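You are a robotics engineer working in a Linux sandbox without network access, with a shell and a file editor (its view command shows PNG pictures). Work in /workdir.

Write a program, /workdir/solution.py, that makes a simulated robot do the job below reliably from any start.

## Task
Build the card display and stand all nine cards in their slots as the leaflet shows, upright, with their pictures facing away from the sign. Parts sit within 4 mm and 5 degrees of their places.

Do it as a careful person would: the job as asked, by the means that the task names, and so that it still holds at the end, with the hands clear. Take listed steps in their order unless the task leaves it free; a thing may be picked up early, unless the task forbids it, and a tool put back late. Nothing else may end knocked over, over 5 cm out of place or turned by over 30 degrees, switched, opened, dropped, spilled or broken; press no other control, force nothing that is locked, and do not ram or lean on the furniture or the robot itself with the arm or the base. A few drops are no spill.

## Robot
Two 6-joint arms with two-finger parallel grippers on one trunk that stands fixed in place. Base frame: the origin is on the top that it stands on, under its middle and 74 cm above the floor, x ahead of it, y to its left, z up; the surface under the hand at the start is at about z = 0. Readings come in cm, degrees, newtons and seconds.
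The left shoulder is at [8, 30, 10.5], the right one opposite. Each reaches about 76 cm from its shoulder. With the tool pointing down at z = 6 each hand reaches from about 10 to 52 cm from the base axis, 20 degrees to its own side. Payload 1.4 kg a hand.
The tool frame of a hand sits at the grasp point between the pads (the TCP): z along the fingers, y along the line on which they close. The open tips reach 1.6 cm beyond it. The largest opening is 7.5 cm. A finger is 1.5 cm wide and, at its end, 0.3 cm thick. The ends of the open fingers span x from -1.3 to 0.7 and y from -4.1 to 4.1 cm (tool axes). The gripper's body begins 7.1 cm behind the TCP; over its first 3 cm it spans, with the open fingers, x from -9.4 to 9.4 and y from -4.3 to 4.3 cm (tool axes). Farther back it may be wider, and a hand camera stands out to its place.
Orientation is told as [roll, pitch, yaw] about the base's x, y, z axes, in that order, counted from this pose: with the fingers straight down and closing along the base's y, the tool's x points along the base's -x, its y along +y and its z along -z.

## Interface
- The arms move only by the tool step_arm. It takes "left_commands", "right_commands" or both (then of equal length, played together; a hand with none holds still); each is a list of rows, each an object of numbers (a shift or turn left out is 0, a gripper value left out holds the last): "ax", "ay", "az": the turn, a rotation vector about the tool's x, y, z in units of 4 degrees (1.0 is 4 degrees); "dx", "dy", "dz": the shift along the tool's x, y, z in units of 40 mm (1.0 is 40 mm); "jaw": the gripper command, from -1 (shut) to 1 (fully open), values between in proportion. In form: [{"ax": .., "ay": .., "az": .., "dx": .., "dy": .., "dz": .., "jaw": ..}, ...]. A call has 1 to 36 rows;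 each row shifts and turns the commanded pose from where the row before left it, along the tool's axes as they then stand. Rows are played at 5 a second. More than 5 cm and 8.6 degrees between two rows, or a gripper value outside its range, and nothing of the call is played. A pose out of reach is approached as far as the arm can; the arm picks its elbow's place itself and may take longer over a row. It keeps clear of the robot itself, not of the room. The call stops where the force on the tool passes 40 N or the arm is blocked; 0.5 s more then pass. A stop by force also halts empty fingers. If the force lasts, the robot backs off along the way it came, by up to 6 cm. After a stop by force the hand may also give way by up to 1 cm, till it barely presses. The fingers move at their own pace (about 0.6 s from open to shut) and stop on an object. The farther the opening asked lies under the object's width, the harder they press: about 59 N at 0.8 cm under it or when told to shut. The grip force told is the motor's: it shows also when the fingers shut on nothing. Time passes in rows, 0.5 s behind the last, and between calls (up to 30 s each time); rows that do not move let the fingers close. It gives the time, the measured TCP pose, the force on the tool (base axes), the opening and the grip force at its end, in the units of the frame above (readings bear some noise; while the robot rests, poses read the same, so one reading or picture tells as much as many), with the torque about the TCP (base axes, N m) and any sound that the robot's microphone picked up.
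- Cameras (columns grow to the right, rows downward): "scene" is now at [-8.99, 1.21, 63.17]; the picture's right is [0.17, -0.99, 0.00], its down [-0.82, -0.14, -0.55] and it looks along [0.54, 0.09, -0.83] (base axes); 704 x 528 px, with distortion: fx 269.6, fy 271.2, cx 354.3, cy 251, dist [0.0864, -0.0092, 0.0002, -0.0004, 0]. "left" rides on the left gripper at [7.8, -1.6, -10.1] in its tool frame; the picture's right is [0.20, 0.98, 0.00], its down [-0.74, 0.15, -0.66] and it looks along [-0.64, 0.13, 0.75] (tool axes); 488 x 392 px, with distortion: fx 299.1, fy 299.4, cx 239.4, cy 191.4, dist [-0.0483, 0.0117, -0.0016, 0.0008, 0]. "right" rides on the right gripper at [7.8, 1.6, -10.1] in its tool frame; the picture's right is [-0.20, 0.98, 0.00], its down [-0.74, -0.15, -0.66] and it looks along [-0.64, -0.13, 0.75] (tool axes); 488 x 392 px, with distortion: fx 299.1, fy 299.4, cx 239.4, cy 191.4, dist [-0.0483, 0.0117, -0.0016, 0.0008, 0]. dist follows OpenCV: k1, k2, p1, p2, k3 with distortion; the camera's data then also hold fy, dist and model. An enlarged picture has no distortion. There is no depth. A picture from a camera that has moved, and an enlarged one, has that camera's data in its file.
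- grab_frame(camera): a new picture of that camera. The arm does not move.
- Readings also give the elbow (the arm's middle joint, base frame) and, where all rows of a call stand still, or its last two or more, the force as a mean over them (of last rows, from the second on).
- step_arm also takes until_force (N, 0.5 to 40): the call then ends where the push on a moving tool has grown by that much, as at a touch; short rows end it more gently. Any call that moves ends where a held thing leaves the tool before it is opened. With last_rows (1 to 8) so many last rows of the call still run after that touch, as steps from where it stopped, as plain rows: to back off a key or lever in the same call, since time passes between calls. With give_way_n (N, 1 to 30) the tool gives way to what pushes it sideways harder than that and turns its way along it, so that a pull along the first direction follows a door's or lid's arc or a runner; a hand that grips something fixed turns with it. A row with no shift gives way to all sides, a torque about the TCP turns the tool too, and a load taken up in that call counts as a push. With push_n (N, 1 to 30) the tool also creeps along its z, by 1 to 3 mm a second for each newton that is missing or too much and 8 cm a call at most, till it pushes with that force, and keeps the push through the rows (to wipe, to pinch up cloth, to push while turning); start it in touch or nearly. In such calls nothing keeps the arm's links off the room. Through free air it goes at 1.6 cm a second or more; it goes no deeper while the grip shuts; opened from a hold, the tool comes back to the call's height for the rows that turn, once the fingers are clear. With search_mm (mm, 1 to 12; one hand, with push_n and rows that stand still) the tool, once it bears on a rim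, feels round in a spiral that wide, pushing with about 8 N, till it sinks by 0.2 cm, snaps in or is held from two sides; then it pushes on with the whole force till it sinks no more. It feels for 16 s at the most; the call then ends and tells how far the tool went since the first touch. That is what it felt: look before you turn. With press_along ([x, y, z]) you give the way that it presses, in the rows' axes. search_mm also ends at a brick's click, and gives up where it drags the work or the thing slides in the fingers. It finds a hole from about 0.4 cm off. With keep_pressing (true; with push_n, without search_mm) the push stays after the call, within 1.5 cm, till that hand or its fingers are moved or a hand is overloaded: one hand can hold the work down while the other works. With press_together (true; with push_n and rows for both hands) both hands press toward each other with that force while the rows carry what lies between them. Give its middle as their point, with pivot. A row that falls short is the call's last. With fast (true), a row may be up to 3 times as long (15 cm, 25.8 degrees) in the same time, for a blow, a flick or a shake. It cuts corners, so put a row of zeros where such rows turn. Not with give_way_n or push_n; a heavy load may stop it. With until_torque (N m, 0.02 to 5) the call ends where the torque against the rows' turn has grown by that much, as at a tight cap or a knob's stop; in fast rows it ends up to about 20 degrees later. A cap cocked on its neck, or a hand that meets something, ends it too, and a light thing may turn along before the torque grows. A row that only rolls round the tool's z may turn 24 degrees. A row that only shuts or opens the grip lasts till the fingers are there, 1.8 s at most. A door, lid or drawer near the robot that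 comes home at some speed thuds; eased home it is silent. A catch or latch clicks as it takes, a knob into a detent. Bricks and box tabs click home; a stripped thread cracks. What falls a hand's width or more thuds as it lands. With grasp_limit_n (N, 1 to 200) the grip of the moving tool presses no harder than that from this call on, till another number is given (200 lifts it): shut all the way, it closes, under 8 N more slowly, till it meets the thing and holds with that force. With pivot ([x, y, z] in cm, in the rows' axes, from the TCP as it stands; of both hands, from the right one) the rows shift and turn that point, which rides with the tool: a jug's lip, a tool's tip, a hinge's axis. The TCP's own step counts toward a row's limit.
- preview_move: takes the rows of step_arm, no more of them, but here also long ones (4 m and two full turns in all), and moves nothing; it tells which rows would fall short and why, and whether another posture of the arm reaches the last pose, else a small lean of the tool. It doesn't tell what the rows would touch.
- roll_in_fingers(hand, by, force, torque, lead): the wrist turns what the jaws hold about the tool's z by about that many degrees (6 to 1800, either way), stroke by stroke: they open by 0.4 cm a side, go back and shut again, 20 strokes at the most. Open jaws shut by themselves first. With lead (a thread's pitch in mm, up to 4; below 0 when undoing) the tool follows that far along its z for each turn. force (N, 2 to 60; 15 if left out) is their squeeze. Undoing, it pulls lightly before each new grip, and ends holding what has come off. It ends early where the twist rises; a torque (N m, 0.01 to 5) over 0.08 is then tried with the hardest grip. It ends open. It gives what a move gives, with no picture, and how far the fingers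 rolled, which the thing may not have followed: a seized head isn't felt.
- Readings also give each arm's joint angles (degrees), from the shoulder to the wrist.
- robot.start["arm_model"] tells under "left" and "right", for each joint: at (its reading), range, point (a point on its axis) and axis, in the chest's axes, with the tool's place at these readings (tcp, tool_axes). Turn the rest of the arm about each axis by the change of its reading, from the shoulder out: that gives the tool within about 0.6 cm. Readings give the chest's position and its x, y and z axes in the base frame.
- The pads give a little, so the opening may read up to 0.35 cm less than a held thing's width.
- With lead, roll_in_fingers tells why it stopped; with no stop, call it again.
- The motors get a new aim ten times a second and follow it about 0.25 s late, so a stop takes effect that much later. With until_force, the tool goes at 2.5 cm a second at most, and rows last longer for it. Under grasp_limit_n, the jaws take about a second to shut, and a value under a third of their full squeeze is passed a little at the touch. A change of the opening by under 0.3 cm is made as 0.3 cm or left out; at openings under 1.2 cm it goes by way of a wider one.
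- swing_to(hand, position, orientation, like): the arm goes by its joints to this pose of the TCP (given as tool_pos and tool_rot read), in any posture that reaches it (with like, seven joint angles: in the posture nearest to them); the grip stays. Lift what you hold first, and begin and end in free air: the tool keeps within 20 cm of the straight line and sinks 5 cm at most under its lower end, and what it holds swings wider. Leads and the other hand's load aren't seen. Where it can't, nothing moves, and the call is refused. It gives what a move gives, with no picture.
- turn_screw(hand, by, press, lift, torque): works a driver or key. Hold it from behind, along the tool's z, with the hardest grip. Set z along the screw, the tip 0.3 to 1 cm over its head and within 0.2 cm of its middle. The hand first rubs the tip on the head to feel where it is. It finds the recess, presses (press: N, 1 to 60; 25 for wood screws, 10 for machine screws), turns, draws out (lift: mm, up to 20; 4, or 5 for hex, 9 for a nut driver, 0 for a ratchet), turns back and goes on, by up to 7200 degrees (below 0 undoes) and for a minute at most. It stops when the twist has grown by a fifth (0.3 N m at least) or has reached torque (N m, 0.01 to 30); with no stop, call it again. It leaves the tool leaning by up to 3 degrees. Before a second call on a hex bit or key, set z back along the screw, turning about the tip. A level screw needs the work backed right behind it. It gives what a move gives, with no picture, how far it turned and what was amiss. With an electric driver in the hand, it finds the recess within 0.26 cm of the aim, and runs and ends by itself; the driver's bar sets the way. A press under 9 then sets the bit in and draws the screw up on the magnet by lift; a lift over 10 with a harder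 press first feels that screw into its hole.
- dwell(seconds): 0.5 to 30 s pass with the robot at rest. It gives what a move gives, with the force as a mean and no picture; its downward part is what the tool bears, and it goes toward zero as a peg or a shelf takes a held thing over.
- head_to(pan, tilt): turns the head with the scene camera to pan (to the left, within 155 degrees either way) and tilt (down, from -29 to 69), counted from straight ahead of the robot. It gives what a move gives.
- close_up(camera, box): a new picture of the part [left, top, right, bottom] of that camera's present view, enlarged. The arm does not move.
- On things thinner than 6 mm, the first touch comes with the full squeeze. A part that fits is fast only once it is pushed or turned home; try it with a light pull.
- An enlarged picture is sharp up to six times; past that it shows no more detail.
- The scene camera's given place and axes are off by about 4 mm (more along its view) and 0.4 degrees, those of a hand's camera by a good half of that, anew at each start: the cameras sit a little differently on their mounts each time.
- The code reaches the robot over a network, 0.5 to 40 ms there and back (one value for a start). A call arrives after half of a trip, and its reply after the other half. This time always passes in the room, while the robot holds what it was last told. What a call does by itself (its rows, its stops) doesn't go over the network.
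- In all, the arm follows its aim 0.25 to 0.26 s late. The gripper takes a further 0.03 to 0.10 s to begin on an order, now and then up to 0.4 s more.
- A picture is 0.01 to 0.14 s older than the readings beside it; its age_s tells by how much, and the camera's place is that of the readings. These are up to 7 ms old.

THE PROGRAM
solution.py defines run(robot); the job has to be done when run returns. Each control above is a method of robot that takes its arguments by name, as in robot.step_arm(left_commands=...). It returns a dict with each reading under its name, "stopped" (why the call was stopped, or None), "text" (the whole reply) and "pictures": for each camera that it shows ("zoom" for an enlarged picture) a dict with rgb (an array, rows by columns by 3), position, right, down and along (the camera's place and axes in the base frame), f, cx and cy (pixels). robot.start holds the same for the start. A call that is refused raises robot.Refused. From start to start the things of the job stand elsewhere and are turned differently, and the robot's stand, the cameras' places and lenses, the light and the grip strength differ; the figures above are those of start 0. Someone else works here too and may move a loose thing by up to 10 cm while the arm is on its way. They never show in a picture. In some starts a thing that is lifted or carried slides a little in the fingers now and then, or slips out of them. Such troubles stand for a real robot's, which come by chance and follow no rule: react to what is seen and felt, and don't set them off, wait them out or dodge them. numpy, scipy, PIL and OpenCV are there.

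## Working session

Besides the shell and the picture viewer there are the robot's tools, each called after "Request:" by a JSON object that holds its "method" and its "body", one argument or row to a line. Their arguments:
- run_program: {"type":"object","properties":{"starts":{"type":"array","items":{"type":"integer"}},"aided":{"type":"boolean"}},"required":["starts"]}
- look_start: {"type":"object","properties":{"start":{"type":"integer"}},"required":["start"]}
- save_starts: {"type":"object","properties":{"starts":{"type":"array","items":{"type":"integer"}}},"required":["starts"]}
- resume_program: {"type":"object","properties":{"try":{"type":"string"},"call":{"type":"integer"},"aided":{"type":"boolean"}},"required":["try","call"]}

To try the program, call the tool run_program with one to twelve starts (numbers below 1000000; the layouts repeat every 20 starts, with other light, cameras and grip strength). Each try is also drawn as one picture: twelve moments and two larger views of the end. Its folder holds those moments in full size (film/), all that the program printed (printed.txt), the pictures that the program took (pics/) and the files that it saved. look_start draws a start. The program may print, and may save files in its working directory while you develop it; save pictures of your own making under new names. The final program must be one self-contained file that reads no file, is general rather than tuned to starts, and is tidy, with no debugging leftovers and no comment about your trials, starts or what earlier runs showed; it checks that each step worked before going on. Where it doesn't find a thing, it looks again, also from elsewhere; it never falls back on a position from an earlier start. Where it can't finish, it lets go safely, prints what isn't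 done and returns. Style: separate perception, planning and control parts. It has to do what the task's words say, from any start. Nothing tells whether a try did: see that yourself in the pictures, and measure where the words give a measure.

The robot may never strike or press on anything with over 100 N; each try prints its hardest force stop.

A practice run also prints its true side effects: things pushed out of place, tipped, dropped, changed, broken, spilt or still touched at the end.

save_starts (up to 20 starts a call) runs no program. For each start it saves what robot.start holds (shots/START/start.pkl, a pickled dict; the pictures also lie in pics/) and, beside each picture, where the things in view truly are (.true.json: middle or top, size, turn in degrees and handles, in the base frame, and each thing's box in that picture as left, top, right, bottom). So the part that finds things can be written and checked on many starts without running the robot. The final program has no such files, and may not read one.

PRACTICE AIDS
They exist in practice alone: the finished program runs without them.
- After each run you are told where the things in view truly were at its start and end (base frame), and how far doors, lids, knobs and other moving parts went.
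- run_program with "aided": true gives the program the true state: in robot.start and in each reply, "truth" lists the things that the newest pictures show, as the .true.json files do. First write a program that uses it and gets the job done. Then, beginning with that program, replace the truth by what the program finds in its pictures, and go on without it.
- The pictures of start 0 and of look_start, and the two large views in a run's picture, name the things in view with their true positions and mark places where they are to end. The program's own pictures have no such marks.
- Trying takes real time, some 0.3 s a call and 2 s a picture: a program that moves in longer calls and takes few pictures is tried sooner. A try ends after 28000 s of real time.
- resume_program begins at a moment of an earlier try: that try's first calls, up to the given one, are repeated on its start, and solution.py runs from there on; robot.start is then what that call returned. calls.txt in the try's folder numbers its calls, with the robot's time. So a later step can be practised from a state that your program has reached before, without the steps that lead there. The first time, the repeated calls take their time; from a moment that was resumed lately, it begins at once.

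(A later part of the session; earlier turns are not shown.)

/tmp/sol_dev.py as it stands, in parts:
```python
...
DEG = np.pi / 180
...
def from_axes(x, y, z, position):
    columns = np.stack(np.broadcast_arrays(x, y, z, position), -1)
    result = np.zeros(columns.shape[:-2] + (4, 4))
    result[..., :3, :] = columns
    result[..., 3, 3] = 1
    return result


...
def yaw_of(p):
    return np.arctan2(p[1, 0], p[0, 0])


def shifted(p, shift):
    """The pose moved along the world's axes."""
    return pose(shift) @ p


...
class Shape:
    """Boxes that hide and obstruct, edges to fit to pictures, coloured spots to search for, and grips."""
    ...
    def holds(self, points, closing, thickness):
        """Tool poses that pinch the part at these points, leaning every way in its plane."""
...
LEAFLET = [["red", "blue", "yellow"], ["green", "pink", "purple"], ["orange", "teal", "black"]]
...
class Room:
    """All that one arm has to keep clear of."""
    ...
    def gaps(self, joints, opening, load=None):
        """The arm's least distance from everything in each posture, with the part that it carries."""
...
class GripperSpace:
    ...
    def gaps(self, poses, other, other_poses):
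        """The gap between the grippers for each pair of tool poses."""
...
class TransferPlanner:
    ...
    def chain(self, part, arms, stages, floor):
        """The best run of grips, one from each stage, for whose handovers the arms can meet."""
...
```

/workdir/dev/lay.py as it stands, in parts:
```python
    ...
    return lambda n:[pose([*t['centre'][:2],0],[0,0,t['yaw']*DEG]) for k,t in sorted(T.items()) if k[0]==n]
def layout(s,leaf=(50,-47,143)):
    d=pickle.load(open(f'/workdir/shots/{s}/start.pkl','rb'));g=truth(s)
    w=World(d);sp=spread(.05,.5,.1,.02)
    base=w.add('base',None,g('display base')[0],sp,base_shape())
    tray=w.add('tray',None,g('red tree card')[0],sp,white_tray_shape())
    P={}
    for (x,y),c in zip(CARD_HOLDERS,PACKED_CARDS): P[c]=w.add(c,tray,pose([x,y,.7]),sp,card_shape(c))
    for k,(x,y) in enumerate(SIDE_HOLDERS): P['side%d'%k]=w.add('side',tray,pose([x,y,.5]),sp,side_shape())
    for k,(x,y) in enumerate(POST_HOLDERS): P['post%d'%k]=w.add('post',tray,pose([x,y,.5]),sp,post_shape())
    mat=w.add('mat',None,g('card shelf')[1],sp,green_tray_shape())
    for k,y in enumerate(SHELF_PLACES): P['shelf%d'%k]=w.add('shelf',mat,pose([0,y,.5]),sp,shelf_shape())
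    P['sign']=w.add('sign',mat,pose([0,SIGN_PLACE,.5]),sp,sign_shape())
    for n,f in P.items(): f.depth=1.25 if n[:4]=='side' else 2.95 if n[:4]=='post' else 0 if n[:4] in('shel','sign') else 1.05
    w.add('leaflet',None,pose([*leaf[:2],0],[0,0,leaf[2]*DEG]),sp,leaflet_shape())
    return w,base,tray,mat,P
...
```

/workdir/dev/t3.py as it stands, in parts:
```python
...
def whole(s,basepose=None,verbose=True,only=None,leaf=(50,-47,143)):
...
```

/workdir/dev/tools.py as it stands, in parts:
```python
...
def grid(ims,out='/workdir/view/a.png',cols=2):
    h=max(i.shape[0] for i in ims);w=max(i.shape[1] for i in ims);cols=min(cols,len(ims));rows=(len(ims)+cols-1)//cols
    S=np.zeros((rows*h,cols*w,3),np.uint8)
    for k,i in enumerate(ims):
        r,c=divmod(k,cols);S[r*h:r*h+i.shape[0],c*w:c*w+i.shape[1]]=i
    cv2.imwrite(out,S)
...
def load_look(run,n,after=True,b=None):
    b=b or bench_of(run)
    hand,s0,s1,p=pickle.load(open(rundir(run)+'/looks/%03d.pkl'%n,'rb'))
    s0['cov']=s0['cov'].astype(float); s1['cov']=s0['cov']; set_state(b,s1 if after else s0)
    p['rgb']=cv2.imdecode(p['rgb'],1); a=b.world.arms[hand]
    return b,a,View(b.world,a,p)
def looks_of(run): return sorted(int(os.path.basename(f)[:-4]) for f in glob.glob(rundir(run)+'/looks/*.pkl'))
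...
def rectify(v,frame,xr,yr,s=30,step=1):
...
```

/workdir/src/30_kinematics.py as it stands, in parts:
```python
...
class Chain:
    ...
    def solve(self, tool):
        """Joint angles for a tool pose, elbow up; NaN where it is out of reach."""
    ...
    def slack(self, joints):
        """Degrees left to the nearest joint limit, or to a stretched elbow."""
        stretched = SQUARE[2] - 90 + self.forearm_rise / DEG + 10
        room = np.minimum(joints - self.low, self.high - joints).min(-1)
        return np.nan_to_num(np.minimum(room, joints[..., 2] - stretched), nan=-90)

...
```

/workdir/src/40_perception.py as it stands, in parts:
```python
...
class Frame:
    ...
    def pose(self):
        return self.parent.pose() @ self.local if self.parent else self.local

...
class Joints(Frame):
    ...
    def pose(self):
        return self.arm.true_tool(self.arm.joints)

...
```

```bash
cd /workdir; for s in 0 1 2 3 4 5 6 7 8 9; do f=runs/022_start$s/log.txt; echo "== $s: X looks: $(grep -c 'X' $f) $(grep cpu $f)"; grep "^\[('base'" $f | tail -1 | sed 's/array//g; s/np.float64//g'; grep -E "^(left|right) \[" $f | tail -2; done; grep sag runs/022_start[0-3]/log.txt; cd dev; python3 - <<'E'
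from tools import *
ims=[]
for s in range(10):
    r='022_start%d'%s; n=looks_of(r)[-1]; b,a,v=load_look(r,n)
    lean=pose(turn=-30*DEG*X); fr=b.leaflet.pose()@lean@from_axes(X,Z,-Y,(0,0,0))
    ims.append(rectify(v,fr,(-23,23),(-2,32),s=8,step=100))
grid(ims,cols=4)
E
```

```text
== 0: X looks: 1 cpu 23.994024895
[('base', ([46.1 , -6.85]), (-122.5)), ('white tray', ([25.16, 15.21]), (135.4)), ('green tray', ([ 71.69, -32.52]), (-126.8)), ('leaflet', ([ 48.5 , -45.82]), (129.7))]
left [-0.14 -0.04  0.34 -1.49  0.39 -2.16] [-0.36 -0.09 -0.3 ] [ 0.14 -0.67  0.  ] [ 0.14  0.01 -0.26] [0.05 0.04 0.06]
right [ 0.14  0.03  0.32  0.06 -0.27  1.42] [ 0.64 -0.16 -0.31] [ 0.04 -0.52  0.  ] [-0.14  0.11 -0.15] [0.05 0.03 0.03]
== 1: X looks: 1 cpu 20.235697854
[('base', ([44.32, -7.47]), (132.9)), ('white tray', ([25.8 , 16.17]), (134.7)), ('green tray', ([ 70.63, -29.3 ]), (-137.9)), ('leaflet', ([ 56.28, -46.63]), (128.3))]
left [ 0.21  0.07 -0.06  0.78  0.16  2.5 ] [ 1.43  1.33 -0.57] [ 0.29 -0.44  0.  ] [ 0.14 -0.12 -0.26] [0.05 0.04 0.05]
right [-0.03  0.65  0.11  3.37  1.49  1.  ] [ 2.18  1.3  -0.41] [ 0.2  -0.76  0.  ] [ 0.19 -0.11  0.17] [0.04 0.03 0.03]
== 2: X looks: 1 cpu 21.010451677
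[('base', ([41.91, -9.66]), (139.5)), ('white tray', ([24.47, 15.81]), (135.3)), ('green tray', ([ 69.42, -29.96]), (-139.7)), ('leaflet', ([ 41.24, -39.1 ]), (145.1))]
left [ 0.08  0.04  0.5   0.2   2.47 -0.15] [-0.14  0.19 -0.17] [-0.14 -0.59 -0.  ] [-0.34 -0.17 -0.01] [0.04 0.03 0.04]
right [ 0.61  0.21  0.09  0.86  0.87 -1.63] [ 0.45  0.76 -0.38] [ 0.11 -0.55  0.  ] [ 0.14  0.02 -0.16] [0.05 0.03 0.04]
== 3: X looks: 3 cpu 20.525731457
[('base', ([43.28, -8.6 ]), (136.8)), ('white tray', ([24.13, 16.4 ]), (142.1)), ('green tray', ([ 68.68, -30.12]), (-130.1)), ('leaflet', ([ 49.7 , -45.15]), (145.1))]
left [-1.43  0.11  0.11  2.74  1.17 -3.65] [-0.05 -0.57 -0.58] [-0.01 -0.68 -0.  ] [-0.07  0.12 -0.21] [0.04 0.05 0.06]
right [ 1.98  0.27  0.56 -1.22  3.64 -0.41] [-0.22  0.86  0.16] [ 0.75 -0.72 -0.  ] [-0.05  0.05  0.31] [0.04 0.03 0.03]
== 4: X looks: 2 cpu 23.43685716
[('base', ([48.69, -7.15]), (24.7)), ('white tray', ([27.58, 16.77]), (134.8)), ('green tray', ([ 71.66, -30.91]), (-138.4)), ('leaflet', ([ 53.83, -48.55]), (139.2))]
left [ 0.01  0.17  0.55 -0.7   0.31 -1.08] [ 2.85  1.53 -0.11] [ 0.06 -0.58 -0.  ] [-0.09  0.    0.25] [0.05 0.04 0.05]
right [-0.33  0.63  0.34  5.35 -0.64  3.77] [ 4.9   1.22 -0.75] [-0.19 -0.65 -0.  ] [ 0.21 -0.07  0.08] [0.04 0.03 0.03]
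== 5: X looks: 1 cpu 22.385637702
[('base', ([42.57, -8.49]), (136.1)), ('white tray', ([24.11, 15.89]), (135.1)), ('green tray', ([ 67.51, -30.91]), (-138.2)), ('leaflet', ([ 44.6 , -43.29]), (142.2))]
left [-0.62  0.18  0.5   0.38 -1.06 -1.04] [-0.32  0.69 -0.35] [ 0.2 -0.6  0. ] [ 0.1  -0.1   0.24] [0.04 0.04 0.06]
right [ 0.36  0.66  0.14 -1.25  0.93 -0.98] [-0.86  0.75 -0.16] [ 0.18 -0.96 -0.  ] [-0.01  0.27 -0.27] [0.05 0.03 0.03]
== 6: X looks: 2 cpu 22.519783574
[('base', ([45.  , -7.64]), (126.1)), ('white tray', ([23.38, 14.76]), (135.6)), ('green tray', ([ 69.42, -33.19]), (-141.1)), ('leaflet', ([ 53.55, -49.47]), (141.6))]
left [-0.75  0.4   0.89 -1.39 -0.13  0.17] [-1.57 -0.52 -0.15] [ 0.06 -1.14 -0.  ] [ 0.26  0.09 -0.21] [0.05 0.04 0.05]
right [ 1.09  0.1   0.41 -3.21  1.34  2.91] [-1.88 -0.65 -0.21] [ 0.25 -0.82 -0.  ] [0.19 0.11 0.09] [0.04 0.03 0.03]
== 7: X looks: 2 cpu 23.097772155
[('base', ([44.6, -6.8]), (59.2)), ('white tray', ([23.47, 14.22]), (135.7)), ('green tray', ([ 69.27, -34.2 ]), (-135.1)), ('leaflet', ([ 49.89, -42.95]), (133.7))]
left [-0.81 -0.02  0.27 -1.65  0.23 -5.15] [-1.97 -1.59 -0.26] [ 0.1  -0.46 -0.  ] [0.   0.19 0.07] [0.04 0.03 0.05]
right [ 0.83 -0.34 -0.13  0.23  0.86  0.04] [-0.84 -1.   -0.37] [-0.11 -0.09  0.  ] [ 0.14  0.16 -0.03] [0.04 0.03 0.03]
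== 8: X looks: 2 cpu 23.508283876
[('base', ([ 41.29, -10.02]), (129.1)), ('white tray', ([22.67, 15.66]), (135.5)), ('green tray', ([ 66.02, -31.96]), (-134.5)), ('leaflet', ([ 48.99, -43.75]), (126.3))]
left [-0.53  1.18 -0.98  7.41  2.59  0.3 ] [ 0.11  0.03 -0.56] [ 0.32 -0.45 -0.  ] [ 0.15 -0.38  0.22] [0.05 0.04 0.06]
right [ 0.62  0.5  -0.14 -2.98  0.81 -1.38] [-2.92  0.63  0.04] [ 0.35 -0.57 -0.  ] [ 0.34 -0.07 -0.8 ] [0.05 0.03 0.03]
== 9: X looks: 2 cpu 24.236537938
[('base', ([48.28, -6.68]), (56.9)), ('white tray', ([27.48, 15.34]), (136.7)), ('green tray', ([ 70.44, -32.9 ]), (-144.2)), ('leaflet', ([ 47.28, -44.63]), (133.8))]
left [ 1.52 -0.25  0.68 -0.37  1.68  3.  ] [ 2.1   0.79 -0.08] [ 0.12 -0.28 -0.  ] [-0.02  0.04 -0.32] [0.04 0.04 0.05]
right [-1.01  0.55  0.28  4.44 -1.32  4.33] [ 2.84  0.04 -0.73] [ 0.16 -1.09 -0.  ] [-0.03  0.09 -0.09] [0.04 0.03 0.03]
runs/022_start0/log.txt:left sag sd [0.11 0.23 0.24 0.27 0.21 0.12] res [0.05 0.09 0.14 0.21 0.1  0.07]
runs/022_start0/log.txt:right sag sd [0.15 0.24 0.17 0.23 0.22 0.26] res [0.1  0.17 0.07 0.12 0.13 0.12]
runs/022_start1/log.txt:left sag sd [0.09 0.2  0.27 0.3  0.18 0.17] res [0.03 0.11 0.15 0.2  0.1  0.07]
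runs/022_start1/log.txt:right sag sd [0.15 0.21 0.3  0.27 0.25 0.18] res [0.13 0.09 0.18 0.12 0.18 0.12]
runs/022_start2/log.txt:left sag sd [0.24 0.18 0.23 0.28 0.31 0.25] res [0.17 0.09 0.14 0.12 0.15 0.14]
runs/022_start2/log.txt:right sag sd [0.18 0.21 0.39 0.3  0.31 0.26] res [0.11 0.17 0.26 0.23 0.14 0.13]
runs/022_start3/log.txt:left sag sd [0.14 0.18 0.28 0.12 0.22 0.25] res [0.08 0.09 0.13 0.05 0.13 0.11]
runs/022_start3/log.txt:right sag sd [0.14 0.23 0.31 0.2  0.24 0.21] res [0.09 0.13 0.21 0.1  0.09 0.08]
```

View /workdir/view/a.png

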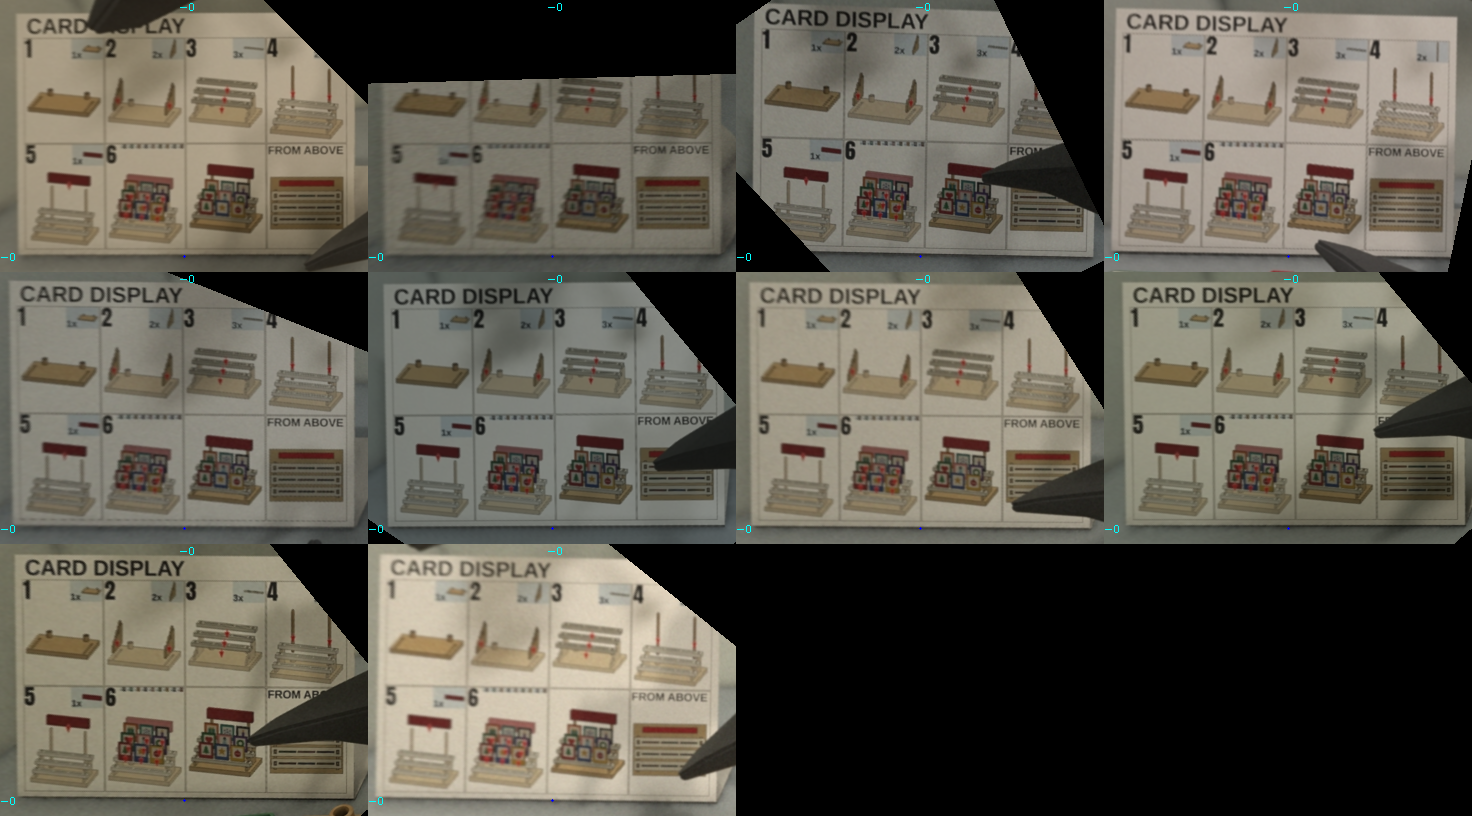

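```bash
cd /workdir/dev; python3 - <<'E'
s=open('lay.py').read()
s=s.replace("def layout(s,leaf=(50,-47,143)):\n","LEAF={0:(48.2,-46,129.3),1:(55.4,-47.6,128.4),2:(41.3,-39.8,144.6),3:(50.1,-46,144.3),4:(51,-50,139.5),5:(45.1,-44,142),6:(54.6,-49.3,140.5),7:(50.9,-42.3,133.5),8:(50.8,-44.4,126.2),9:(45.9,-44.6,135)}\ndef layout(s,leaf=None):\n    leaf=leaf or LEAF.get(s,(50,-47,143))\n")
open('lay.py','w').write(s)
s=open('t3.py').read().replace("leaf=(50,-47,143)","leaf=None"); open('t3.py','w').write(s)
E
cat > t12.py <<'E'
from lay import *
for s in range(20):
    w,base,tray,mat,P=layout(s); a=w.arms['right']; sh=P['shelf2']
    room=Room(w,a,[sh,P['shelf0'],P['shelf1']],other_arm=False)
    out=[]
    for tilt in (0,5,10,15,20,25):
        row=[]
        for xs in ((-12.5,12.5),(-10,10),(-7,7),(0,)):
            S=Shape('cream',2); S.holds(list(itertools.product(xs,[0],(1.6,2.0,2.3))),Y,3.6)
            T=np.concatenate([sh.pose()@pose((0,0,.8),sg*tilt*DEG*X)@pose((0,0,-.8))@S.grips for sg in(1,-1)])
            q=a.solve(shifted(T,.5*Z)); sl=a.chain.slack(q); ok=sl>0
            g=room.gaps(q[ok]*0+a.solve(T[ok]),.0+3.0) if ok.any() else np.zeros(0)
            fine=g>.1
            row.append(sl[ok][fine].max() if fine.any() else -1)
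        out.append(' '.join('%2.0f'%r for r in row))
    print(s,sh.pose()[:2,3].round(0),round(yaw_of(sh.pose())/DEG),' | '.join(out))
E
python3 t12.py
cat > t13.py <<'E'
from t3 import *
s=int(sys.argv[1])
for r in (33,36,39):
  for bear in (26,31):
    for dy in (-20,-10,0,10,20,30,150,160,170,180,190,200):
        p=(8+r*np.cos(bear*DEG),-30+r*np.sin(bear*DEG),bear+dy)
        o=whole(s,p,False); o=o[:4]+o[5:]
        print(r,bear,dy,'sum %.1f'%sum(max(m,-9) for m,n in o),'|',' '.join('%.1f'%max(m,-9) for m,n in o),'|',''.join(str(n) for m,n in o),flush=True)
E
export OMP_NUM_THREADS=1 OPENBLAS_NUM_THREADS=1; (python3 t13.py 1 > /tmp/scan1.txt 2>&1 &) ; sleep 2; (python3 t13.py 2 > /tmp/scan2.txt 2>&1 &)
```

```text
0 [ 77. -37.] -127 -1 -1 -1 -1 | -1 -1 -1 -1 | -1 -1 -1 -1 | -1 -1 -1 -1 | -1 -1 -1 -1 | -1 -1 -1 -1
1 [ 74. -35.] -138 -1 -1 -1 -1 | -1 -1 -1 -1 | -1 -1 -1 -1 | -1 -1 -1 -1 | -1 -1 -1 -1 | -1 -1 -1 -1
2 [ 74. -36.] -140 -1 -1 -1 -1 | -1 -1 -1 -1 | -1 -1 -1 -1 | -1 -1 -1 -1 | -1 -1 -1 -1 | -1 -1 -1 -1
3 [ 74. -36.] -131 -1 -1 -1 -1 | -1 -1 -1 -1 | -1 -1 -1 -1 | -1 -1 -1 -1 | -1 -1 14 -1 | -1 -1 -1 -1
4 [ 74. -37.] -138 -1 -1 -1 -1 | -1 -1 -1 -1 | -1  6 20 -1 | 11 23 23 -1 | -1 24 26 -1 | -1 -1 -1 -1
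5 [ 73. -37.] -138 -1 -1 -1 -1 | -1 -1 -1 -1 | -1 -1 -1 -1 | -1 -1 -1 -1 | -1 -1 27 13 | -1 -1 -1 -1
6 [ 74. -39.] -142 -1 -1 -1 -1 | -1 -1 -1 -1 | -1 -1 -1 -1 | -1 -1  7 -1 | -1 -1 23 -1 | -1 -1 -1 -1
7 [ 74. -38.] -136 -1 -1 -1 -1 | -1 -1 -1 -1 | -1 -1 -1 -1 | -1 -1 -1 -1 | -1 -1 -1 -1 | -1 -1 -1 -1
8 [ 72. -38.] -135 -1 -1 -1 -1 | -1 -1 -1 -1 | -1 -1 -1 -1 | -1 -1 -1 -1 | -1 -1 -1 -1 | -1 -1 -1 -1
9 [ 74. -38.] -143 -1 -1 -1 -1 | -1 -1 -1 -1 | -1 -1 -1 -1 | -1 -1 -1 -1 | -1 -1 -1 -1 | -1 -1 -1 -1
10 [ 73. -38.] -142 -1 -1 -1 -1 | -1 -1 -1 -1 | -1  1 19 -1 |  4 22 25 -1 | -1 -1 27  5 | -1 -1 -1 -1
11 [ 74. -35.] -132 -1 -1 -1 -1 | -1 -1 -1 -1 | -1 -1 -1 -1 | -1  3  2 -1 | -1 -1 22 -1 | -1 -1 -1 -1
12 [ 75. -37.] -136 -1 -1 -1 -1 | -1 -1 -1 -1 | -1 -1 -1 -1 | -1 -1 -1 -1 | -1 -1 18 -1 | -1 -1 -1 -1
13 [ 75. -37.] -140 -1 -1 -1 -1 | -1 -1 -1 -1 | -1 -1 18 -1 |  0  6 19 -1 | -1 -1 26 -1 | -1 -1 -1 -1
14 [ 74. -35.] -135 -1 -1 -1 -1 | -1 -1 -1 -1 | -1 -1  9 -1 |  4 15 14 -1 | -1 25 27 -1 | -1 -1 -1 -1
15 [ 75. -38.] -137 -1 -1 -1 -1 | -1 -1 -1 -1 | -1 -1 -1 -1 | -1 -1  8 -1 | -1 -1 24 -1 | -1 -1 -1 -1
16 [ 74. -36.] -133 -1 -1 -1 -1 | -1 -1 -1 -1 | -1 -1 -1 -1 | -1 -1 12 -1 | -1 -1 25 -1 | -1 -1 -1 -1
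17 [ 73. -37.] -135 -1 -1 -1 -1 | -1 -1 -1 -1 | -1 -1 -1 -1 |  5  4 20 -1 | -1 -1 25 -1 | -1 -1 -1 -1
18 [ 75. -38.] -134 -1 -1 -1 -1 | -1 -1 -1 -1 | -1 -1 -1 -1 | -1 -1 -1 -1 | -1 -1  2 -1 | -1 -1 -1 -1
19 [ 73. -37.] -135 -1 -1 -1 -1 | -1 -1 -1 -1 | -1 -1 -1 -1 | -1 -1 17 -1 | -1 -1 22 -1 | -1 -1 -1 -1
```

```bash
cd /workdir/dev; cat > t14.py <<'E'
from lay import *
for s in (0,1,2,7,8,9):
    w,base,tray,mat,P=layout(s); a=w.arms['right']; sh=P['shelf2']; leaf=w.frames[-1]
    for name,ign in (('all',[]),('noleaf',[leaf]),('nosign',[P['sign']]),('neither',[leaf,P['sign']])):
        room=Room(w,a,[sh,P['shelf0'],P['shelf1'],base]+ign,other_arm=False)
        out=[]
        for tilt in (0,8,15):
            S=Shape('cream',2); S.holds(list(itertools.product((-12.8,-11.5,-10,-8.5,-7,-5,12.8,11.5,10,8.5,7,5),[0],(1.9,2.2,2.5))),Y,3.6)
            T=np.concatenate([sh.pose()@pose((0,0,.8),sg*tilt*DEG*X)@pose((0,0,-.8))@S.grips for sg in(1,-1)]); G=np.concatenate([S.grips]*2)
            q=a.solve(shifted(T,.5*Z)); sl=a.chain.slack(q); ok=sl>-3
            if not ok.any(): out.append('none'); continue
            g=room.gaps(a.solve(T[ok]),3.0); k=np.argmax(g+.01*np.minimum(sl[ok],10))
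            out.append('gap %5.2f sl %3.0f x %5.1f lean %3.0f'%(g[k],sl[ok][k],G[ok][k][0,3],np.degrees(np.arccos(-G[ok][k][2,2]))))
        print(s,'%-8s'%name,' | '.join(out))
print(a.chain.__dict__)
E
python3 t14.py
```

```text
0 all      none | gap -7.80 sl   7 x  11.5 lean  90 | gap -6.67 sl  10 x  11.5 lean  84
0 noleaf   none | gap -7.80 sl   7 x  11.5 lean  90 | gap -6.67 sl  10 x  11.5 lean  84
0 nosign   none | gap -7.80 sl   7 x  11.5 lean  90 | gap -6.67 sl  10 x  11.5 lean  84
0 neither  none | gap -7.80 sl   7 x  11.5 lean  90 | gap -6.67 sl  10 x  11.5 lean  84
1 all      gap -3.71 sl  14 x  12.8 lean  72 | gap -2.62 sl  16 x  12.8 lean  66 | gap   nan sl  -0 x   5.0 lean 126
1 noleaf   gap  0.78 sl   0 x  12.8 lean  36 | gap  0.73 sl  20 x  12.8 lean  48 | gap   nan sl  -0 x   5.0 lean 126
1 nosign   gap -3.71 sl  14 x  12.8 lean  72 | gap -2.62 sl  16 x  12.8 lean  66 | gap   nan sl  -0 x   5.0 lean 126
1 neither  gap  0.78 sl   0 x  12.8 lean  36 | gap  0.73 sl  20 x  12.8 lean  48 | gap   nan sl  -0 x   5.0 lean 126
2 all      gap -4.45 sl  22 x   5.0 lean  66 | gap -3.76 sl  24 x   5.0 lean  60 | gap -3.05 sl  21 x   5.0 lean  48
2 noleaf   gap  0.98 sl   8 x  12.8 lean  48 | gap  0.73 sl  19 x  12.8 lean  48 | gap  0.52 sl  21 x  12.8 lean  48
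2 nosign   gap -4.45 sl  22 x   5.0 lean  66 | gap -3.76 sl  24 x   5.0 lean  60 | gap -3.05 sl  21 x   5.0 lean  48
2 neither  gap  0.98 sl   8 x  12.8 lean  48 | gap  0.73 sl  19 x  12.8 lean  48 | gap  0.52 sl  21 x  12.8 lean  48
7 all      gap   nan sl  -2 x   7.0 lean 108 | gap   nan sl  -3 x  12.8 lean 114 | gap -4.41 sl   3 x  12.8 lean  60
7 noleaf   gap   nan sl  -2 x   7.0 lean 108 | gap   nan sl  -3 x  12.8 lean 114 | gap  0.52 sl  17 x  12.8 lean  48
7 nosign   gap   nan sl  -2 x   7.0 lean 108 | gap   nan sl  -3 x  12.8 lean 114 | gap -4.41 sl   3 x  12.8 lean  60
7 neither  gap   nan sl  -2 x   7.0 lean 108 | gap   nan sl  -3 x  12.8 lean 114 | gap  0.52 sl  17 x  12.8 lean  48
8 all      gap   nan sl  -3 x   7.0 lean 114 | gap -3.94 sl  11 x  12.8 lean  72 | gap -3.43 sl  12 x  12.8 lean  66
8 noleaf   gap   nan sl  -3 x   7.0 lean 114 | gap  0.73 sl  16 x  12.8 lean  48 | gap  0.52 sl  17 x  12.8 lean  48
8 nosign   gap   nan sl  -3 x   7.0 lean 114 | gap -3.94 sl  11 x  12.8 lean  72 | gap -3.43 sl  12 x  12.8 lean  66
8 neither  gap   nan sl  -3 x   7.0 lean 114 | gap  0.73 sl  16 x  12.8 lean  48 | gap  0.52 sl  17 x  12.8 lean  48
9 all      gap -3.43 sl  15 x  11.5 lean  66 | gap -2.53 sl  17 x  12.8 lean  54 | gap -1.74 sl  21 x  11.5 lean  48
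9 noleaf   gap  0.98 sl  14 x  12.8 lean  48 | gap  0.73 sl  19 x  12.8 lean  48 | gap  0.52 sl  20 x  12.8 lean  48
9 nosign   gap -3.43 sl  15 x  11.5 lean  66 | gap -2.53 sl  17 x  12.8 lean  54 | gap -1.74 sl  21 x  11.5 lean  48
9 neither  gap  0.98 sl  14 x  12.8 lean  48 | gap  0.73 sl  19 x  12.8 lean  48 | gap  0.52 sl  20 x  12.8 lean  48
{'low': array([ -40.,  -32.,    2.,  -88.,    2., -118.]), 'high': array([105., 118., 175.,  88., 178., 118.]), 'signs': array([ 1.,  1.,  1.,  1., -1.,  1.]), 'foot': array([  5.99, -30.02,  10.49]), 'shoulder': np.float64(2.0000967694990477), 'upper_arm': np.float64(26.404311571930723), 'forearm': np.float64(25.22166106697156), 'forearm_rise': np.float64(0.23995926505603912), 'wrist_link': np.float64(7.400242576862141), 'tool_ahead': np.float64(16.62871854635032), 'tool_below': np.float64(4.406547655206097)}
```

```bash
sleep 500; cat /tmp/scan1.txt; wc -l /tmp/scan2.txt
```

```text
33 26 -20 sum -40.6 | -4.0 -2.8 -1.8 -9.0 -0.7 -0.7 -3.9 -0.6 -0.6 -0.8 -1.1 -4.3 -2.8 -4.4 -1.4 -1.7 | 3210113111132311
33 26 -10 sum -41.7 | -4.0 -2.7 -1.8 -9.0 -0.7 -0.7 -3.9 -0.6 -0.6 -0.7 -1.4 -5.0 -3.0 -4.4 -1.4 -1.6 | 3210113111142311
33 26 0 sum -40.5 | -4.2 -2.3 -1.8 -9.0 -0.7 -0.7 -3.8 -0.6 -0.7 -0.7 -2.7 -5.0 -3.0 -2.3 -1.4 -1.6 | 3110113111242111
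33 26 10 sum -35.5 | -3.2 -1.6 -1.8 -9.0 -0.7 -0.7 -3.8 -0.6 -0.8 -0.6 -1.8 -3.4 -2.7 -1.7 -1.4 -1.6 | 2110113111122111
33 26 20 sum -33.1 | -1.9 -2.2 -1.8 -9.0 -0.7 -0.8 -3.8 -0.6 -1.0 -0.6 -1.4 -2.2 -2.4 -1.6 -1.4 -1.6 | 1210113111112111
33 26 30 sum -34.7 | -1.6 -2.2 -1.8 -9.0 -0.7 -0.8 -3.8 -0.6 -3.6 -0.6 -1.3 -1.6 -2.2 -1.6 -1.4 -1.7 | 1210113131112111
33 26 150 sum -41.6 | -1.5 -2.3 -1.8 -9.0 -0.7 -0.8 -0.7 -3.6 -0.9 -1.2 -5.0 -3.2 -2.0 -2.6 -4.4 -1.7 | 1210111311421131
33 26 160 sum -42.0 | -2.6 -1.5 -1.8 -9.0 -0.7 -0.8 -0.7 -3.6 -0.9 -1.2 -5.0 -3.5 -2.1 -2.7 -4.4 -1.6 | 2110111311421131
33 26 170 sum -44.5 | -3.5 -1.7 -1.8 -9.0 -0.7 -0.7 -0.7 -3.6 -0.9 -1.2 -5.0 -4.6 -2.1 -3.1 -4.4 -1.5 | 2110111311431131
33 26 180 sum -47.1 | -3.8 -2.7 -1.8 -9.0 -0.7 -0.7 -0.7 -3.6 -0.9 -1.2 -5.0 -4.6 -2.1 -4.4 -4.4 -1.5 | 2210111311431331
33 26 190 sum -47.9 | -4.6 -2.8 -1.8 -9.0 -0.7 -0.7 -0.7 -3.6 -0.9 -1.1 -5.1 -4.6 -2.0 -4.4 -4.4 -1.6 | 3210111311431331
33 26 200 sum -47.9 | -4.5 -3.0 -1.8 -9.0 -0.7 -0.7 -0.7 -3.6 -0.9 -1.1 -5.1 -4.3 -2.0 -4.4 -4.4 -1.7 | 3210111311421331
33 31 -20 sum -44.1 | -3.9 -2.8 -1.8 -9.0 -0.7 -0.7 -3.9 -0.6 -0.7 -0.8 -1.3 -5.0 -2.8 -4.5 -1.4 -4.1 | 3210113111142313
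33 31 -10 sum -44.6 | -4.0 -2.7 -1.8 -9.0 -0.7 -0.7 -3.9 -0.6 -0.8 -0.7 -2.7 -5.0 -3.1 -4.4 -1.4 -2.9 | 3210113111242311
33 31 0 sum -44.6 | -4.5 -2.3 -1.8 -9.0 -0.7 -0.7 -3.8 -0.6 -0.9 -0.7 -2.7 -5.0 -3.0 -4.4 -1.4 -3.1 | 3110113111242311
33 31 10 sum -44.4 | -3.2 -1.6 -1.8 -9.0 -0.7 -0.8 -3.8 -0.6 -3.6 -0.6 -2.7 -3.4 -2.7 -4.4 -1.4 -4.2 | 2110113131222313
33 31 20 sum -43.1 | -1.8 -2.2 -1.8 -9.0 -0.7 -0.8 -3.8 -0.6 -3.7 -0.7 -2.7 -2.9 -2.4 -4.4 -1.4 -4.2 | 1210113131222313
33 31 30 sum -40.9 | -1.6 -2.2 -1.8 -9.0 -0.7 -0.8 -3.8 -0.6 -3.8 -0.7 -2.7 -2.7 -2.2 -2.7 -1.5 -4.1 | 1210113131222113
33 31 150 sum -41.6 | -1.5 -2.3 -1.8 -9.0 -0.7 -0.8 -0.7 -3.6 -0.9 -1.2 -5.0 -3.2 -2.0 -2.6 -4.4 -1.7 | 1210111311421131
33 31 160 sum -42.1 | -2.6 -1.5 -1.8 -9.0 -0.7 -0.8 -0.7 -3.6 -0.9 -1.2 -5.0 -3.5 -2.0 -2.7 -4.4 -1.6 | 2110111311421131
33 31 170 sum -44.5 | -3.5 -1.7 -1.8 -9.0 -0.7 -0.7 -0.7 -3.6 -0.9 -1.2 -5.1 -4.6 -2.1 -3.0 -4.4 -1.6 | 2110111311431131
33 31 180 sum -47.4 | -4.1 -2.7 -1.8 -9.0 -0.7 -0.7 -0.7 -3.6 -0.9 -1.2 -5.0 -4.6 -2.1 -4.4 -4.4 -1.6 | 2210111311431331
33 31 190 sum -47.9 | -4.6 -2.8 -1.8 -9.0 -0.7 -0.7 -0.7 -3.6 -0.9 -1.1 -5.1 -4.6 -2.0 -4.4 -4.4 -1.6 | 3210111311431331
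33 31 200 sum -47.7 | -4.5 -2.8 -1.8 -9.0 -0.7 -0.7 -0.7 -3.6 -0.8 -1.1 -5.1 -4.4 -2.0 -4.4 -4.4 -1.7 | 3210111311421331
36 26 -20 sum -36.0 | -3.9 -2.8 -1.8 -9.0 -0.7 -0.7 -3.9 -0.6 -0.6 -0.6 -1.0 -1.6 -2.5 -2.1 -1.4 -2.7 | 3210113111112111
36 26 -10 sum -37.7 | -3.9 -2.7 -1.8 -9.0 -0.7 -0.7 -3.9 -0.6 -0.6 -0.6 -1.0 -2.0 -2.5 -4.5 -1.4 -1.7 | 3210113111112311
36 26 0 sum -38.3 | -4.0 -2.2 -1.8 -9.0 -0.7 -0.7 -3.9 -0.6 -0.7 -0.6 -1.2 -2.9 -2.5 -4.4 -1.4 -1.6 | 3110113111122311
36 26 10 sum -37.6 | -4.2 -1.5 -1.8 -9.0 -0.7 -0.7 -3.8 -0.6 -0.7 -0.6 -1.4 -2.8 -2.4 -4.4 -1.4 -1.5 | 3110113111122311
36 26 20 sum -32.0 | -2.6 -1.5 -1.8 -9.0 -0.7 -0.7 -3.8 -0.6 -0.8 -0.6 -1.3 -1.6 -2.3 -1.8 -1.4 -1.4 | 2110113111112111
36 26 30 sum -31.9 | -1.6 -2.2 -1.8 -9.0 -0.7 -0.7 -3.8 -0.6 -1.2 -0.7 -1.1 -1.6 -2.2 -1.7 -1.4 -1.5 | 1210113111112111
36 26 150 sum -44.9 | -1.6 -2.3 -1.8 -9.0 -0.7 -0.7 -0.7 -3.6 -1.0 -1.4 -5.0 -3.2 -3.3 -4.4 -4.4 -1.7 | 1210111311422331
36 26 160 sum -45.8 | -3.1 -1.5 -1.8 -9.0 -0.7 -0.7 -0.7 -3.6 -1.0 -1.4 -5.0 -3.2 -3.7 -4.4 -4.4 -1.6 | 2110111311423331
36 26 170 sum -46.9 | -3.2 -2.5 -1.8 -9.0 -0.7 -0.7 -0.7 -3.6 -0.9 -1.3 -5.1 -3.3 -3.7 -4.4 -4.4 -1.6 | 2210111311423331
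36 26 180 sum -47.2 | -3.3 -2.7 -1.8 -9.0 -0.7 -0.7 -0.7 -3.6 -0.9 -1.2 -5.1 -3.4 -3.7 -4.4 -4.4 -1.6 | 2210111311423331
36 26 190 sum -47.6 | -3.6 -2.8 -1.8 -9.0 -0.7 -0.7 -0.7 -3.6 -0.9 -1.2 -5.0 -3.4 -3.7 -4.5 -4.4 -1.6 | 2210111311423331
36 26 200 sum -48.5 | -4.5 -2.8 -1.8 -9.0 -0.7 -0.7 -0.7 -3.6 -0.9 -1.2 -5.1 -3.3 -3.7 -4.5 -4.4 -1.7 | 3210111311423331
36 31 -20 sum -40.0 | -3.8 -2.8 -1.8 -9.0 -0.7 -0.7 -3.9 -0.6 -0.8 -0.6 -1.1 -1.7 -2.5 -4.5 -1.5 -4.0 | 3210113111112313
36 31 -10 sum -41.3 | -4.0 -2.7 -1.8 -9.0 -0.7 -0.7 -3.9 -0.6 -0.8 -0.6 -1.1 -3.0 -2.5 -4.5 -1.4 -4.0 | 3110113111122313
36 31 0 sum -40.3 | -4.1 -2.2 -1.8 -9.0 -0.7 -0.7 -3.9 -0.6 -0.8 -0.6 -1.4 -2.9 -2.5 -4.4 -1.4 -3.1 | 3110113111122311
36 31 10 sum -40.0 | -4.5 -1.5 -1.8 -9.0 -0.7 -0.7 -3.8 -0.6 -0.9 -0.6 -2.7 -2.8 -2.4 -4.4 -1.4 -2.0 | 3110113111222311
36 31 20 sum -37.0 | -3.1 -1.5 -1.8 -9.0 -0.7 -0.7 -3.8 -0.6 -1.2 -0.6 -2.7 -2.7 -2.3 -2.9 -1.4 -1.9 | 2110113111222111
36 31 30 sum -37.8 | -1.6 -2.2 -1.8 -9.0 -0.7 -0.7 -3.8 -0.6 -3.7 -0.7 -2.7 -1.9 -2.2 -2.1 -1.4 -2.6 | 1210113131212111
36 31 150 sum -45.3 | -1.6 -2.3 -2.2 -9.0 -0.7 -0.7 -0.7 -3.6 -1.0 -1.4 -5.0 -3.2 -3.3 -4.4 -4.4 -1.7 | 1210111311422331
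36 31 160 sum -46.7 | -3.2 -2.3 -1.8 -9.0 -0.7 -0.7 -0.7 -3.6 -1.0 -1.4 -5.0 -3.2 -3.7 -4.4 -4.4 -1.6 | 2210111311423331
36 31 170 sum -46.8 | -3.2 -2.5 -1.8 -9.0 -0.7 -0.7 -0.7 -3.6 -0.9 -1.3 -5.1 -3.3 -3.7 -4.4 -4.4 -1.6 | 2210111311423331
36 31 180 sum -47.3 | -3.4 -2.7 -1.8 -9.0 -0.7 -0.7 -0.7 -3.6 -0.9 -1.2 -5.1 -3.4 -3.7 -4.4 -4.4 -1.6 | 2210111311423331
36 31 190 sum -48.4 | -4.4 -2.7 -1.8 -9.0 -0.7 -0.7 -0.7 -3.6 -0.9 -1.2 -5.0 -3.4 -3.8 -4.5 -4.4 -1.6 | 3210111311423331
36 31 200 sum -46.4 | -4.0 -2.8 -1.8 -9.0 -0.7 -0.7 -0.7 -3.6 -0.9 -1.2 -5.1 -3.3 -2.1 -4.5 -4.4 -1.7 | 1210111311421331
39 26 -20 sum -43.8 | -3.8 -2.8 -1.8 -9.0 -0.8 -0.7 -3.9 -0.6 -0.7 -0.6 -1.0 -1.6 -2.3 -9.0 -1.5 -3.7 | 3210113111112013
39 26 -10 sum -35.4 | -3.8 -2.8 -1.8 -9.0 -0.8 -0.7 -3.9 -0.6 -0.7 -0.6 -1.0 -1.6 -2.3 -2.2 -1.4 -2.2 | 3210113111112111
39 26 0 sum -36.9 | -3.9 -2.2 -1.8 -9.0 -0.8 -0.7 -3.9 -0.6 -0.7 -0.6 -1.0 -1.6 -2.3 -4.7 -1.4 -1.7 | 3110113111112311
39 26 10 sum -35.9 | -4.0 -1.6 -1.8 -9.0 -0.7 -0.7 -3.9 -0.6 -0.7 -0.6 -1.2 -1.6 -2.3 -4.6 -1.4 -1.4 | 3110113111112311
39 26 20 sum -35.6 | -3.7 -1.5 -1.8 -9.0 -0.7 -0.7 -3.9 -0.6 -0.7 -0.6 -1.2 -1.6 -2.2 -4.6 -1.4 -1.4 | 2110113111112311
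39 26 30 sum -32.6 | -2.1 -2.2 -1.8 -9.0 -0.7 -0.7 -3.9 -0.6 -0.7 -0.7 -1.4 -1.6 -2.2 -2.2 -1.5 -1.4 | 1210113111112111
39 26 150 sum -45.3 | -2.4 -1.5 -1.8 -9.0 -0.7 -0.7 -0.7 -3.6 -1.2 -1.6 -5.0 -3.2 -3.2 -4.5 -4.4 -1.7 | 2110111311422331
39 26 160 sum -47.0 | -3.5 -2.2 -1.8 -9.0 -0.7 -0.7 -0.7 -3.6 -1.1 -1.5 -5.1 -3.2 -3.4 -4.5 -4.4 -1.6 | 2210111311422331
39 26 170 sum -47.0 | -3.1 -2.5 -1.8 -9.0 -0.7 -0.7 -0.7 -3.6 -1.0 -1.4 -5.1 -3.2 -3.7 -4.5 -4.4 -1.6 | 2210111311423331
39 26 180 sum -47.2 | -3.2 -2.7 -1.8 -9.0 -0.8 -0.7 -0.7 -3.6 -1.0 -1.4 -5.1 -3.2 -3.7 -4.5 -4.4 -1.6 | 2210111311423331
39 26 190 sum -47.4 | -3.3 -2.8 -1.8 -9.0 -0.8 -0.7 -0.7 -3.6 -1.0 -1.4 -5.1 -3.2 -3.7 -4.5 -4.4 -1.7 | 2210111311423331
39 26 200 sum -47.6 | -3.5 -2.8 -1.8 -9.0 -0.8 -0.7 -0.7 -3.6 -0.9 -1.3 -5.0 -3.2 -3.7 -4.5 -4.4 -1.8 | 2210111311423331
39 31 -20 sum -44.3 | -3.8 -2.8 -1.8 -9.0 -0.8 -0.7 -3.9 -0.6 -0.9 -0.6 -1.1 -1.7 -2.3 -9.0 -1.6 -3.8 | 3210113111112013
39 31 -10 sum -37.3 | -3.8 -2.8 -1.8 -9.0 -0.8 -0.7 -3.9 -0.6 -0.8 -0.6 -1.1 -1.6 -2.3 -2.2 -1.5 -3.9 | 3210113111112113
39 31 0 sum -39.5 | -3.9 -2.2 -1.8 -9.0 -0.8 -0.7 -3.9 -0.6 -0.8 -0.6 -1.1 -1.6 -2.3 -4.7 -1.4 -4.0 | 3110113111112313
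39 31 10 sum -37.3 | -4.0 -1.6 -1.8 -9.0 -0.7 -0.7 -3.9 -0.6 -0.8 -0.6 -1.4 -2.1 -2.3 -4.6 -1.4 -1.8 | 3110113111112311
39 31 20 sum -38.3 | -4.2 -1.5 -1.8 -9.0 -0.7 -0.7 -3.9 -0.6 -0.8 -0.6 -2.7 -2.0 -2.2 -4.6 -1.4 -1.7 | 3110113111212311
39 31 30 sum -36.7 | -1.9 -2.2 -1.8 -9.0 -0.7 -0.7 -3.9 -0.6 -1.1 -0.7 -2.7 -1.6 -2.2 -4.6 -1.5 -1.7 | 1210113111212311
39 31 150 sum -45.4 | -2.4 -1.5 -1.8 -9.0 -0.7 -0.7 -0.7 -3.6 -1.2 -1.6 -5.0 -3.2 -3.2 -4.5 -4.4 -1.7 | 2110111311422331
39 31 160 sum -46.7 | -3.1 -2.2 -1.9 -9.0 -0.7 -0.7 -0.7 -3.6 -1.1 -1.5 -5.1 -3.2 -3.4 -4.5 -4.4 -1.7 | 2210111311422331
39 31 170 sum -46.8 | -3.1 -2.3 -1.8 -9.0 -0.7 -0.7 -0.7 -3.6 -1.0 -1.4 -5.1 -3.2 -3.7 -4.5 -4.4 -1.6 | 2210111311423331
39 31 180 sum -47.2 | -3.3 -2.7 -1.8 -9.0 -0.8 -0.7 -0.7 -3.6 -1.0 -1.4 -5.1 -3.2 -3.7 -4.5 -4.4 -1.6 | 2210111311423331
39 31 190 sum -47.5 | -3.4 -2.8 -1.8 -9.0 -0.8 -0.7 -0.7 -3.6 -1.0 -1.4 -5.1 -3.2 -3.8 -4.5 -4.4 -1.7 | 2210111311423331
39 31 200 sum -48.4 | -4.2 -2.8 -1.8 -9.0 -0.8 -0.7 -0.7 -3.6 -0.9 -1.2 -5.0 -3.2 -3.8 -4.5 -4.4 -1.8 | 3210111311423331
72 /tmp/scan2.txt
```

```bash
cd /workdir/dev; sort -k5 -n -r /tmp/scan2.txt | head -5; cat > t13.py <<'E'
from t3 import *
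for s in map(int,sys.argv[1:]):
 for r in (33,35,37,39):
  for bear in (19,22.5,26):
    for yaw in (35,45,55,65,75):
        p=(8+r*np.cos(bear*DEG),-30+r*np.sin(bear*DEG),yaw)
        o=whole(s,p,False,only=['side','sign','front shelf']+[c+' card' for c in LEAFLET[1]+LEAFLET[2]])
        print(s,r,bear,yaw,'sum %.1f'%sum(max(m,-9) for m,n in o),'|',' '.join('%.1f'%max(m,-9) for m,n in o),'|',''.join(str(n) for m,n in o),flush=True)
E
export OMP_NUM_THREADS=1 OPENBLAS_NUM_THREADS=1; (python3 t13.py 1 3 > /tmp/scan1.txt 2>&1 &) ; sleep 2; (python3 t13.py 2 9 > /tmp/scan2.txt 2>&1 &)
```

```text
36 26 30 sum -39.2 | -1.6 -2.2 -9.0 -9.0 -0.7 -0.7 -3.8 -0.6 -1.2 -0.6 -1.1 -1.6 -2.3 -1.7 -1.4 -1.5 | 1200113111112111
36 26 20 sum -39.3 | -2.6 -1.5 -9.0 -9.0 -0.7 -0.7 -3.9 -0.6 -0.8 -0.6 -1.3 -1.6 -2.3 -1.8 -1.4 -1.4 | 2100113111112111
39 26 30 sum -39.6 | -2.1 -2.2 -9.0 -9.0 -0.7 -0.7 -3.9 -0.6 -0.7 -0.6 -1.4 -1.6 -2.1 -2.2 -1.5 -1.4 | 1200113111112111
33 26 20 sum -40.4 | -1.8 -2.2 -9.0 -9.0 -0.7 -0.8 -3.8 -0.6 -1.0 -0.6 -1.4 -2.2 -2.5 -1.6 -1.4 -1.6 | 1200113111112111
33 26 30 sum -42.1 | -1.6 -2.2 -9.0 -9.0 -0.7 -0.8 -3.8 -0.6 -3.6 -0.6 -1.3 -1.6 -2.5 -1.6 -1.4 -1.7 | 1200113131112111
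```

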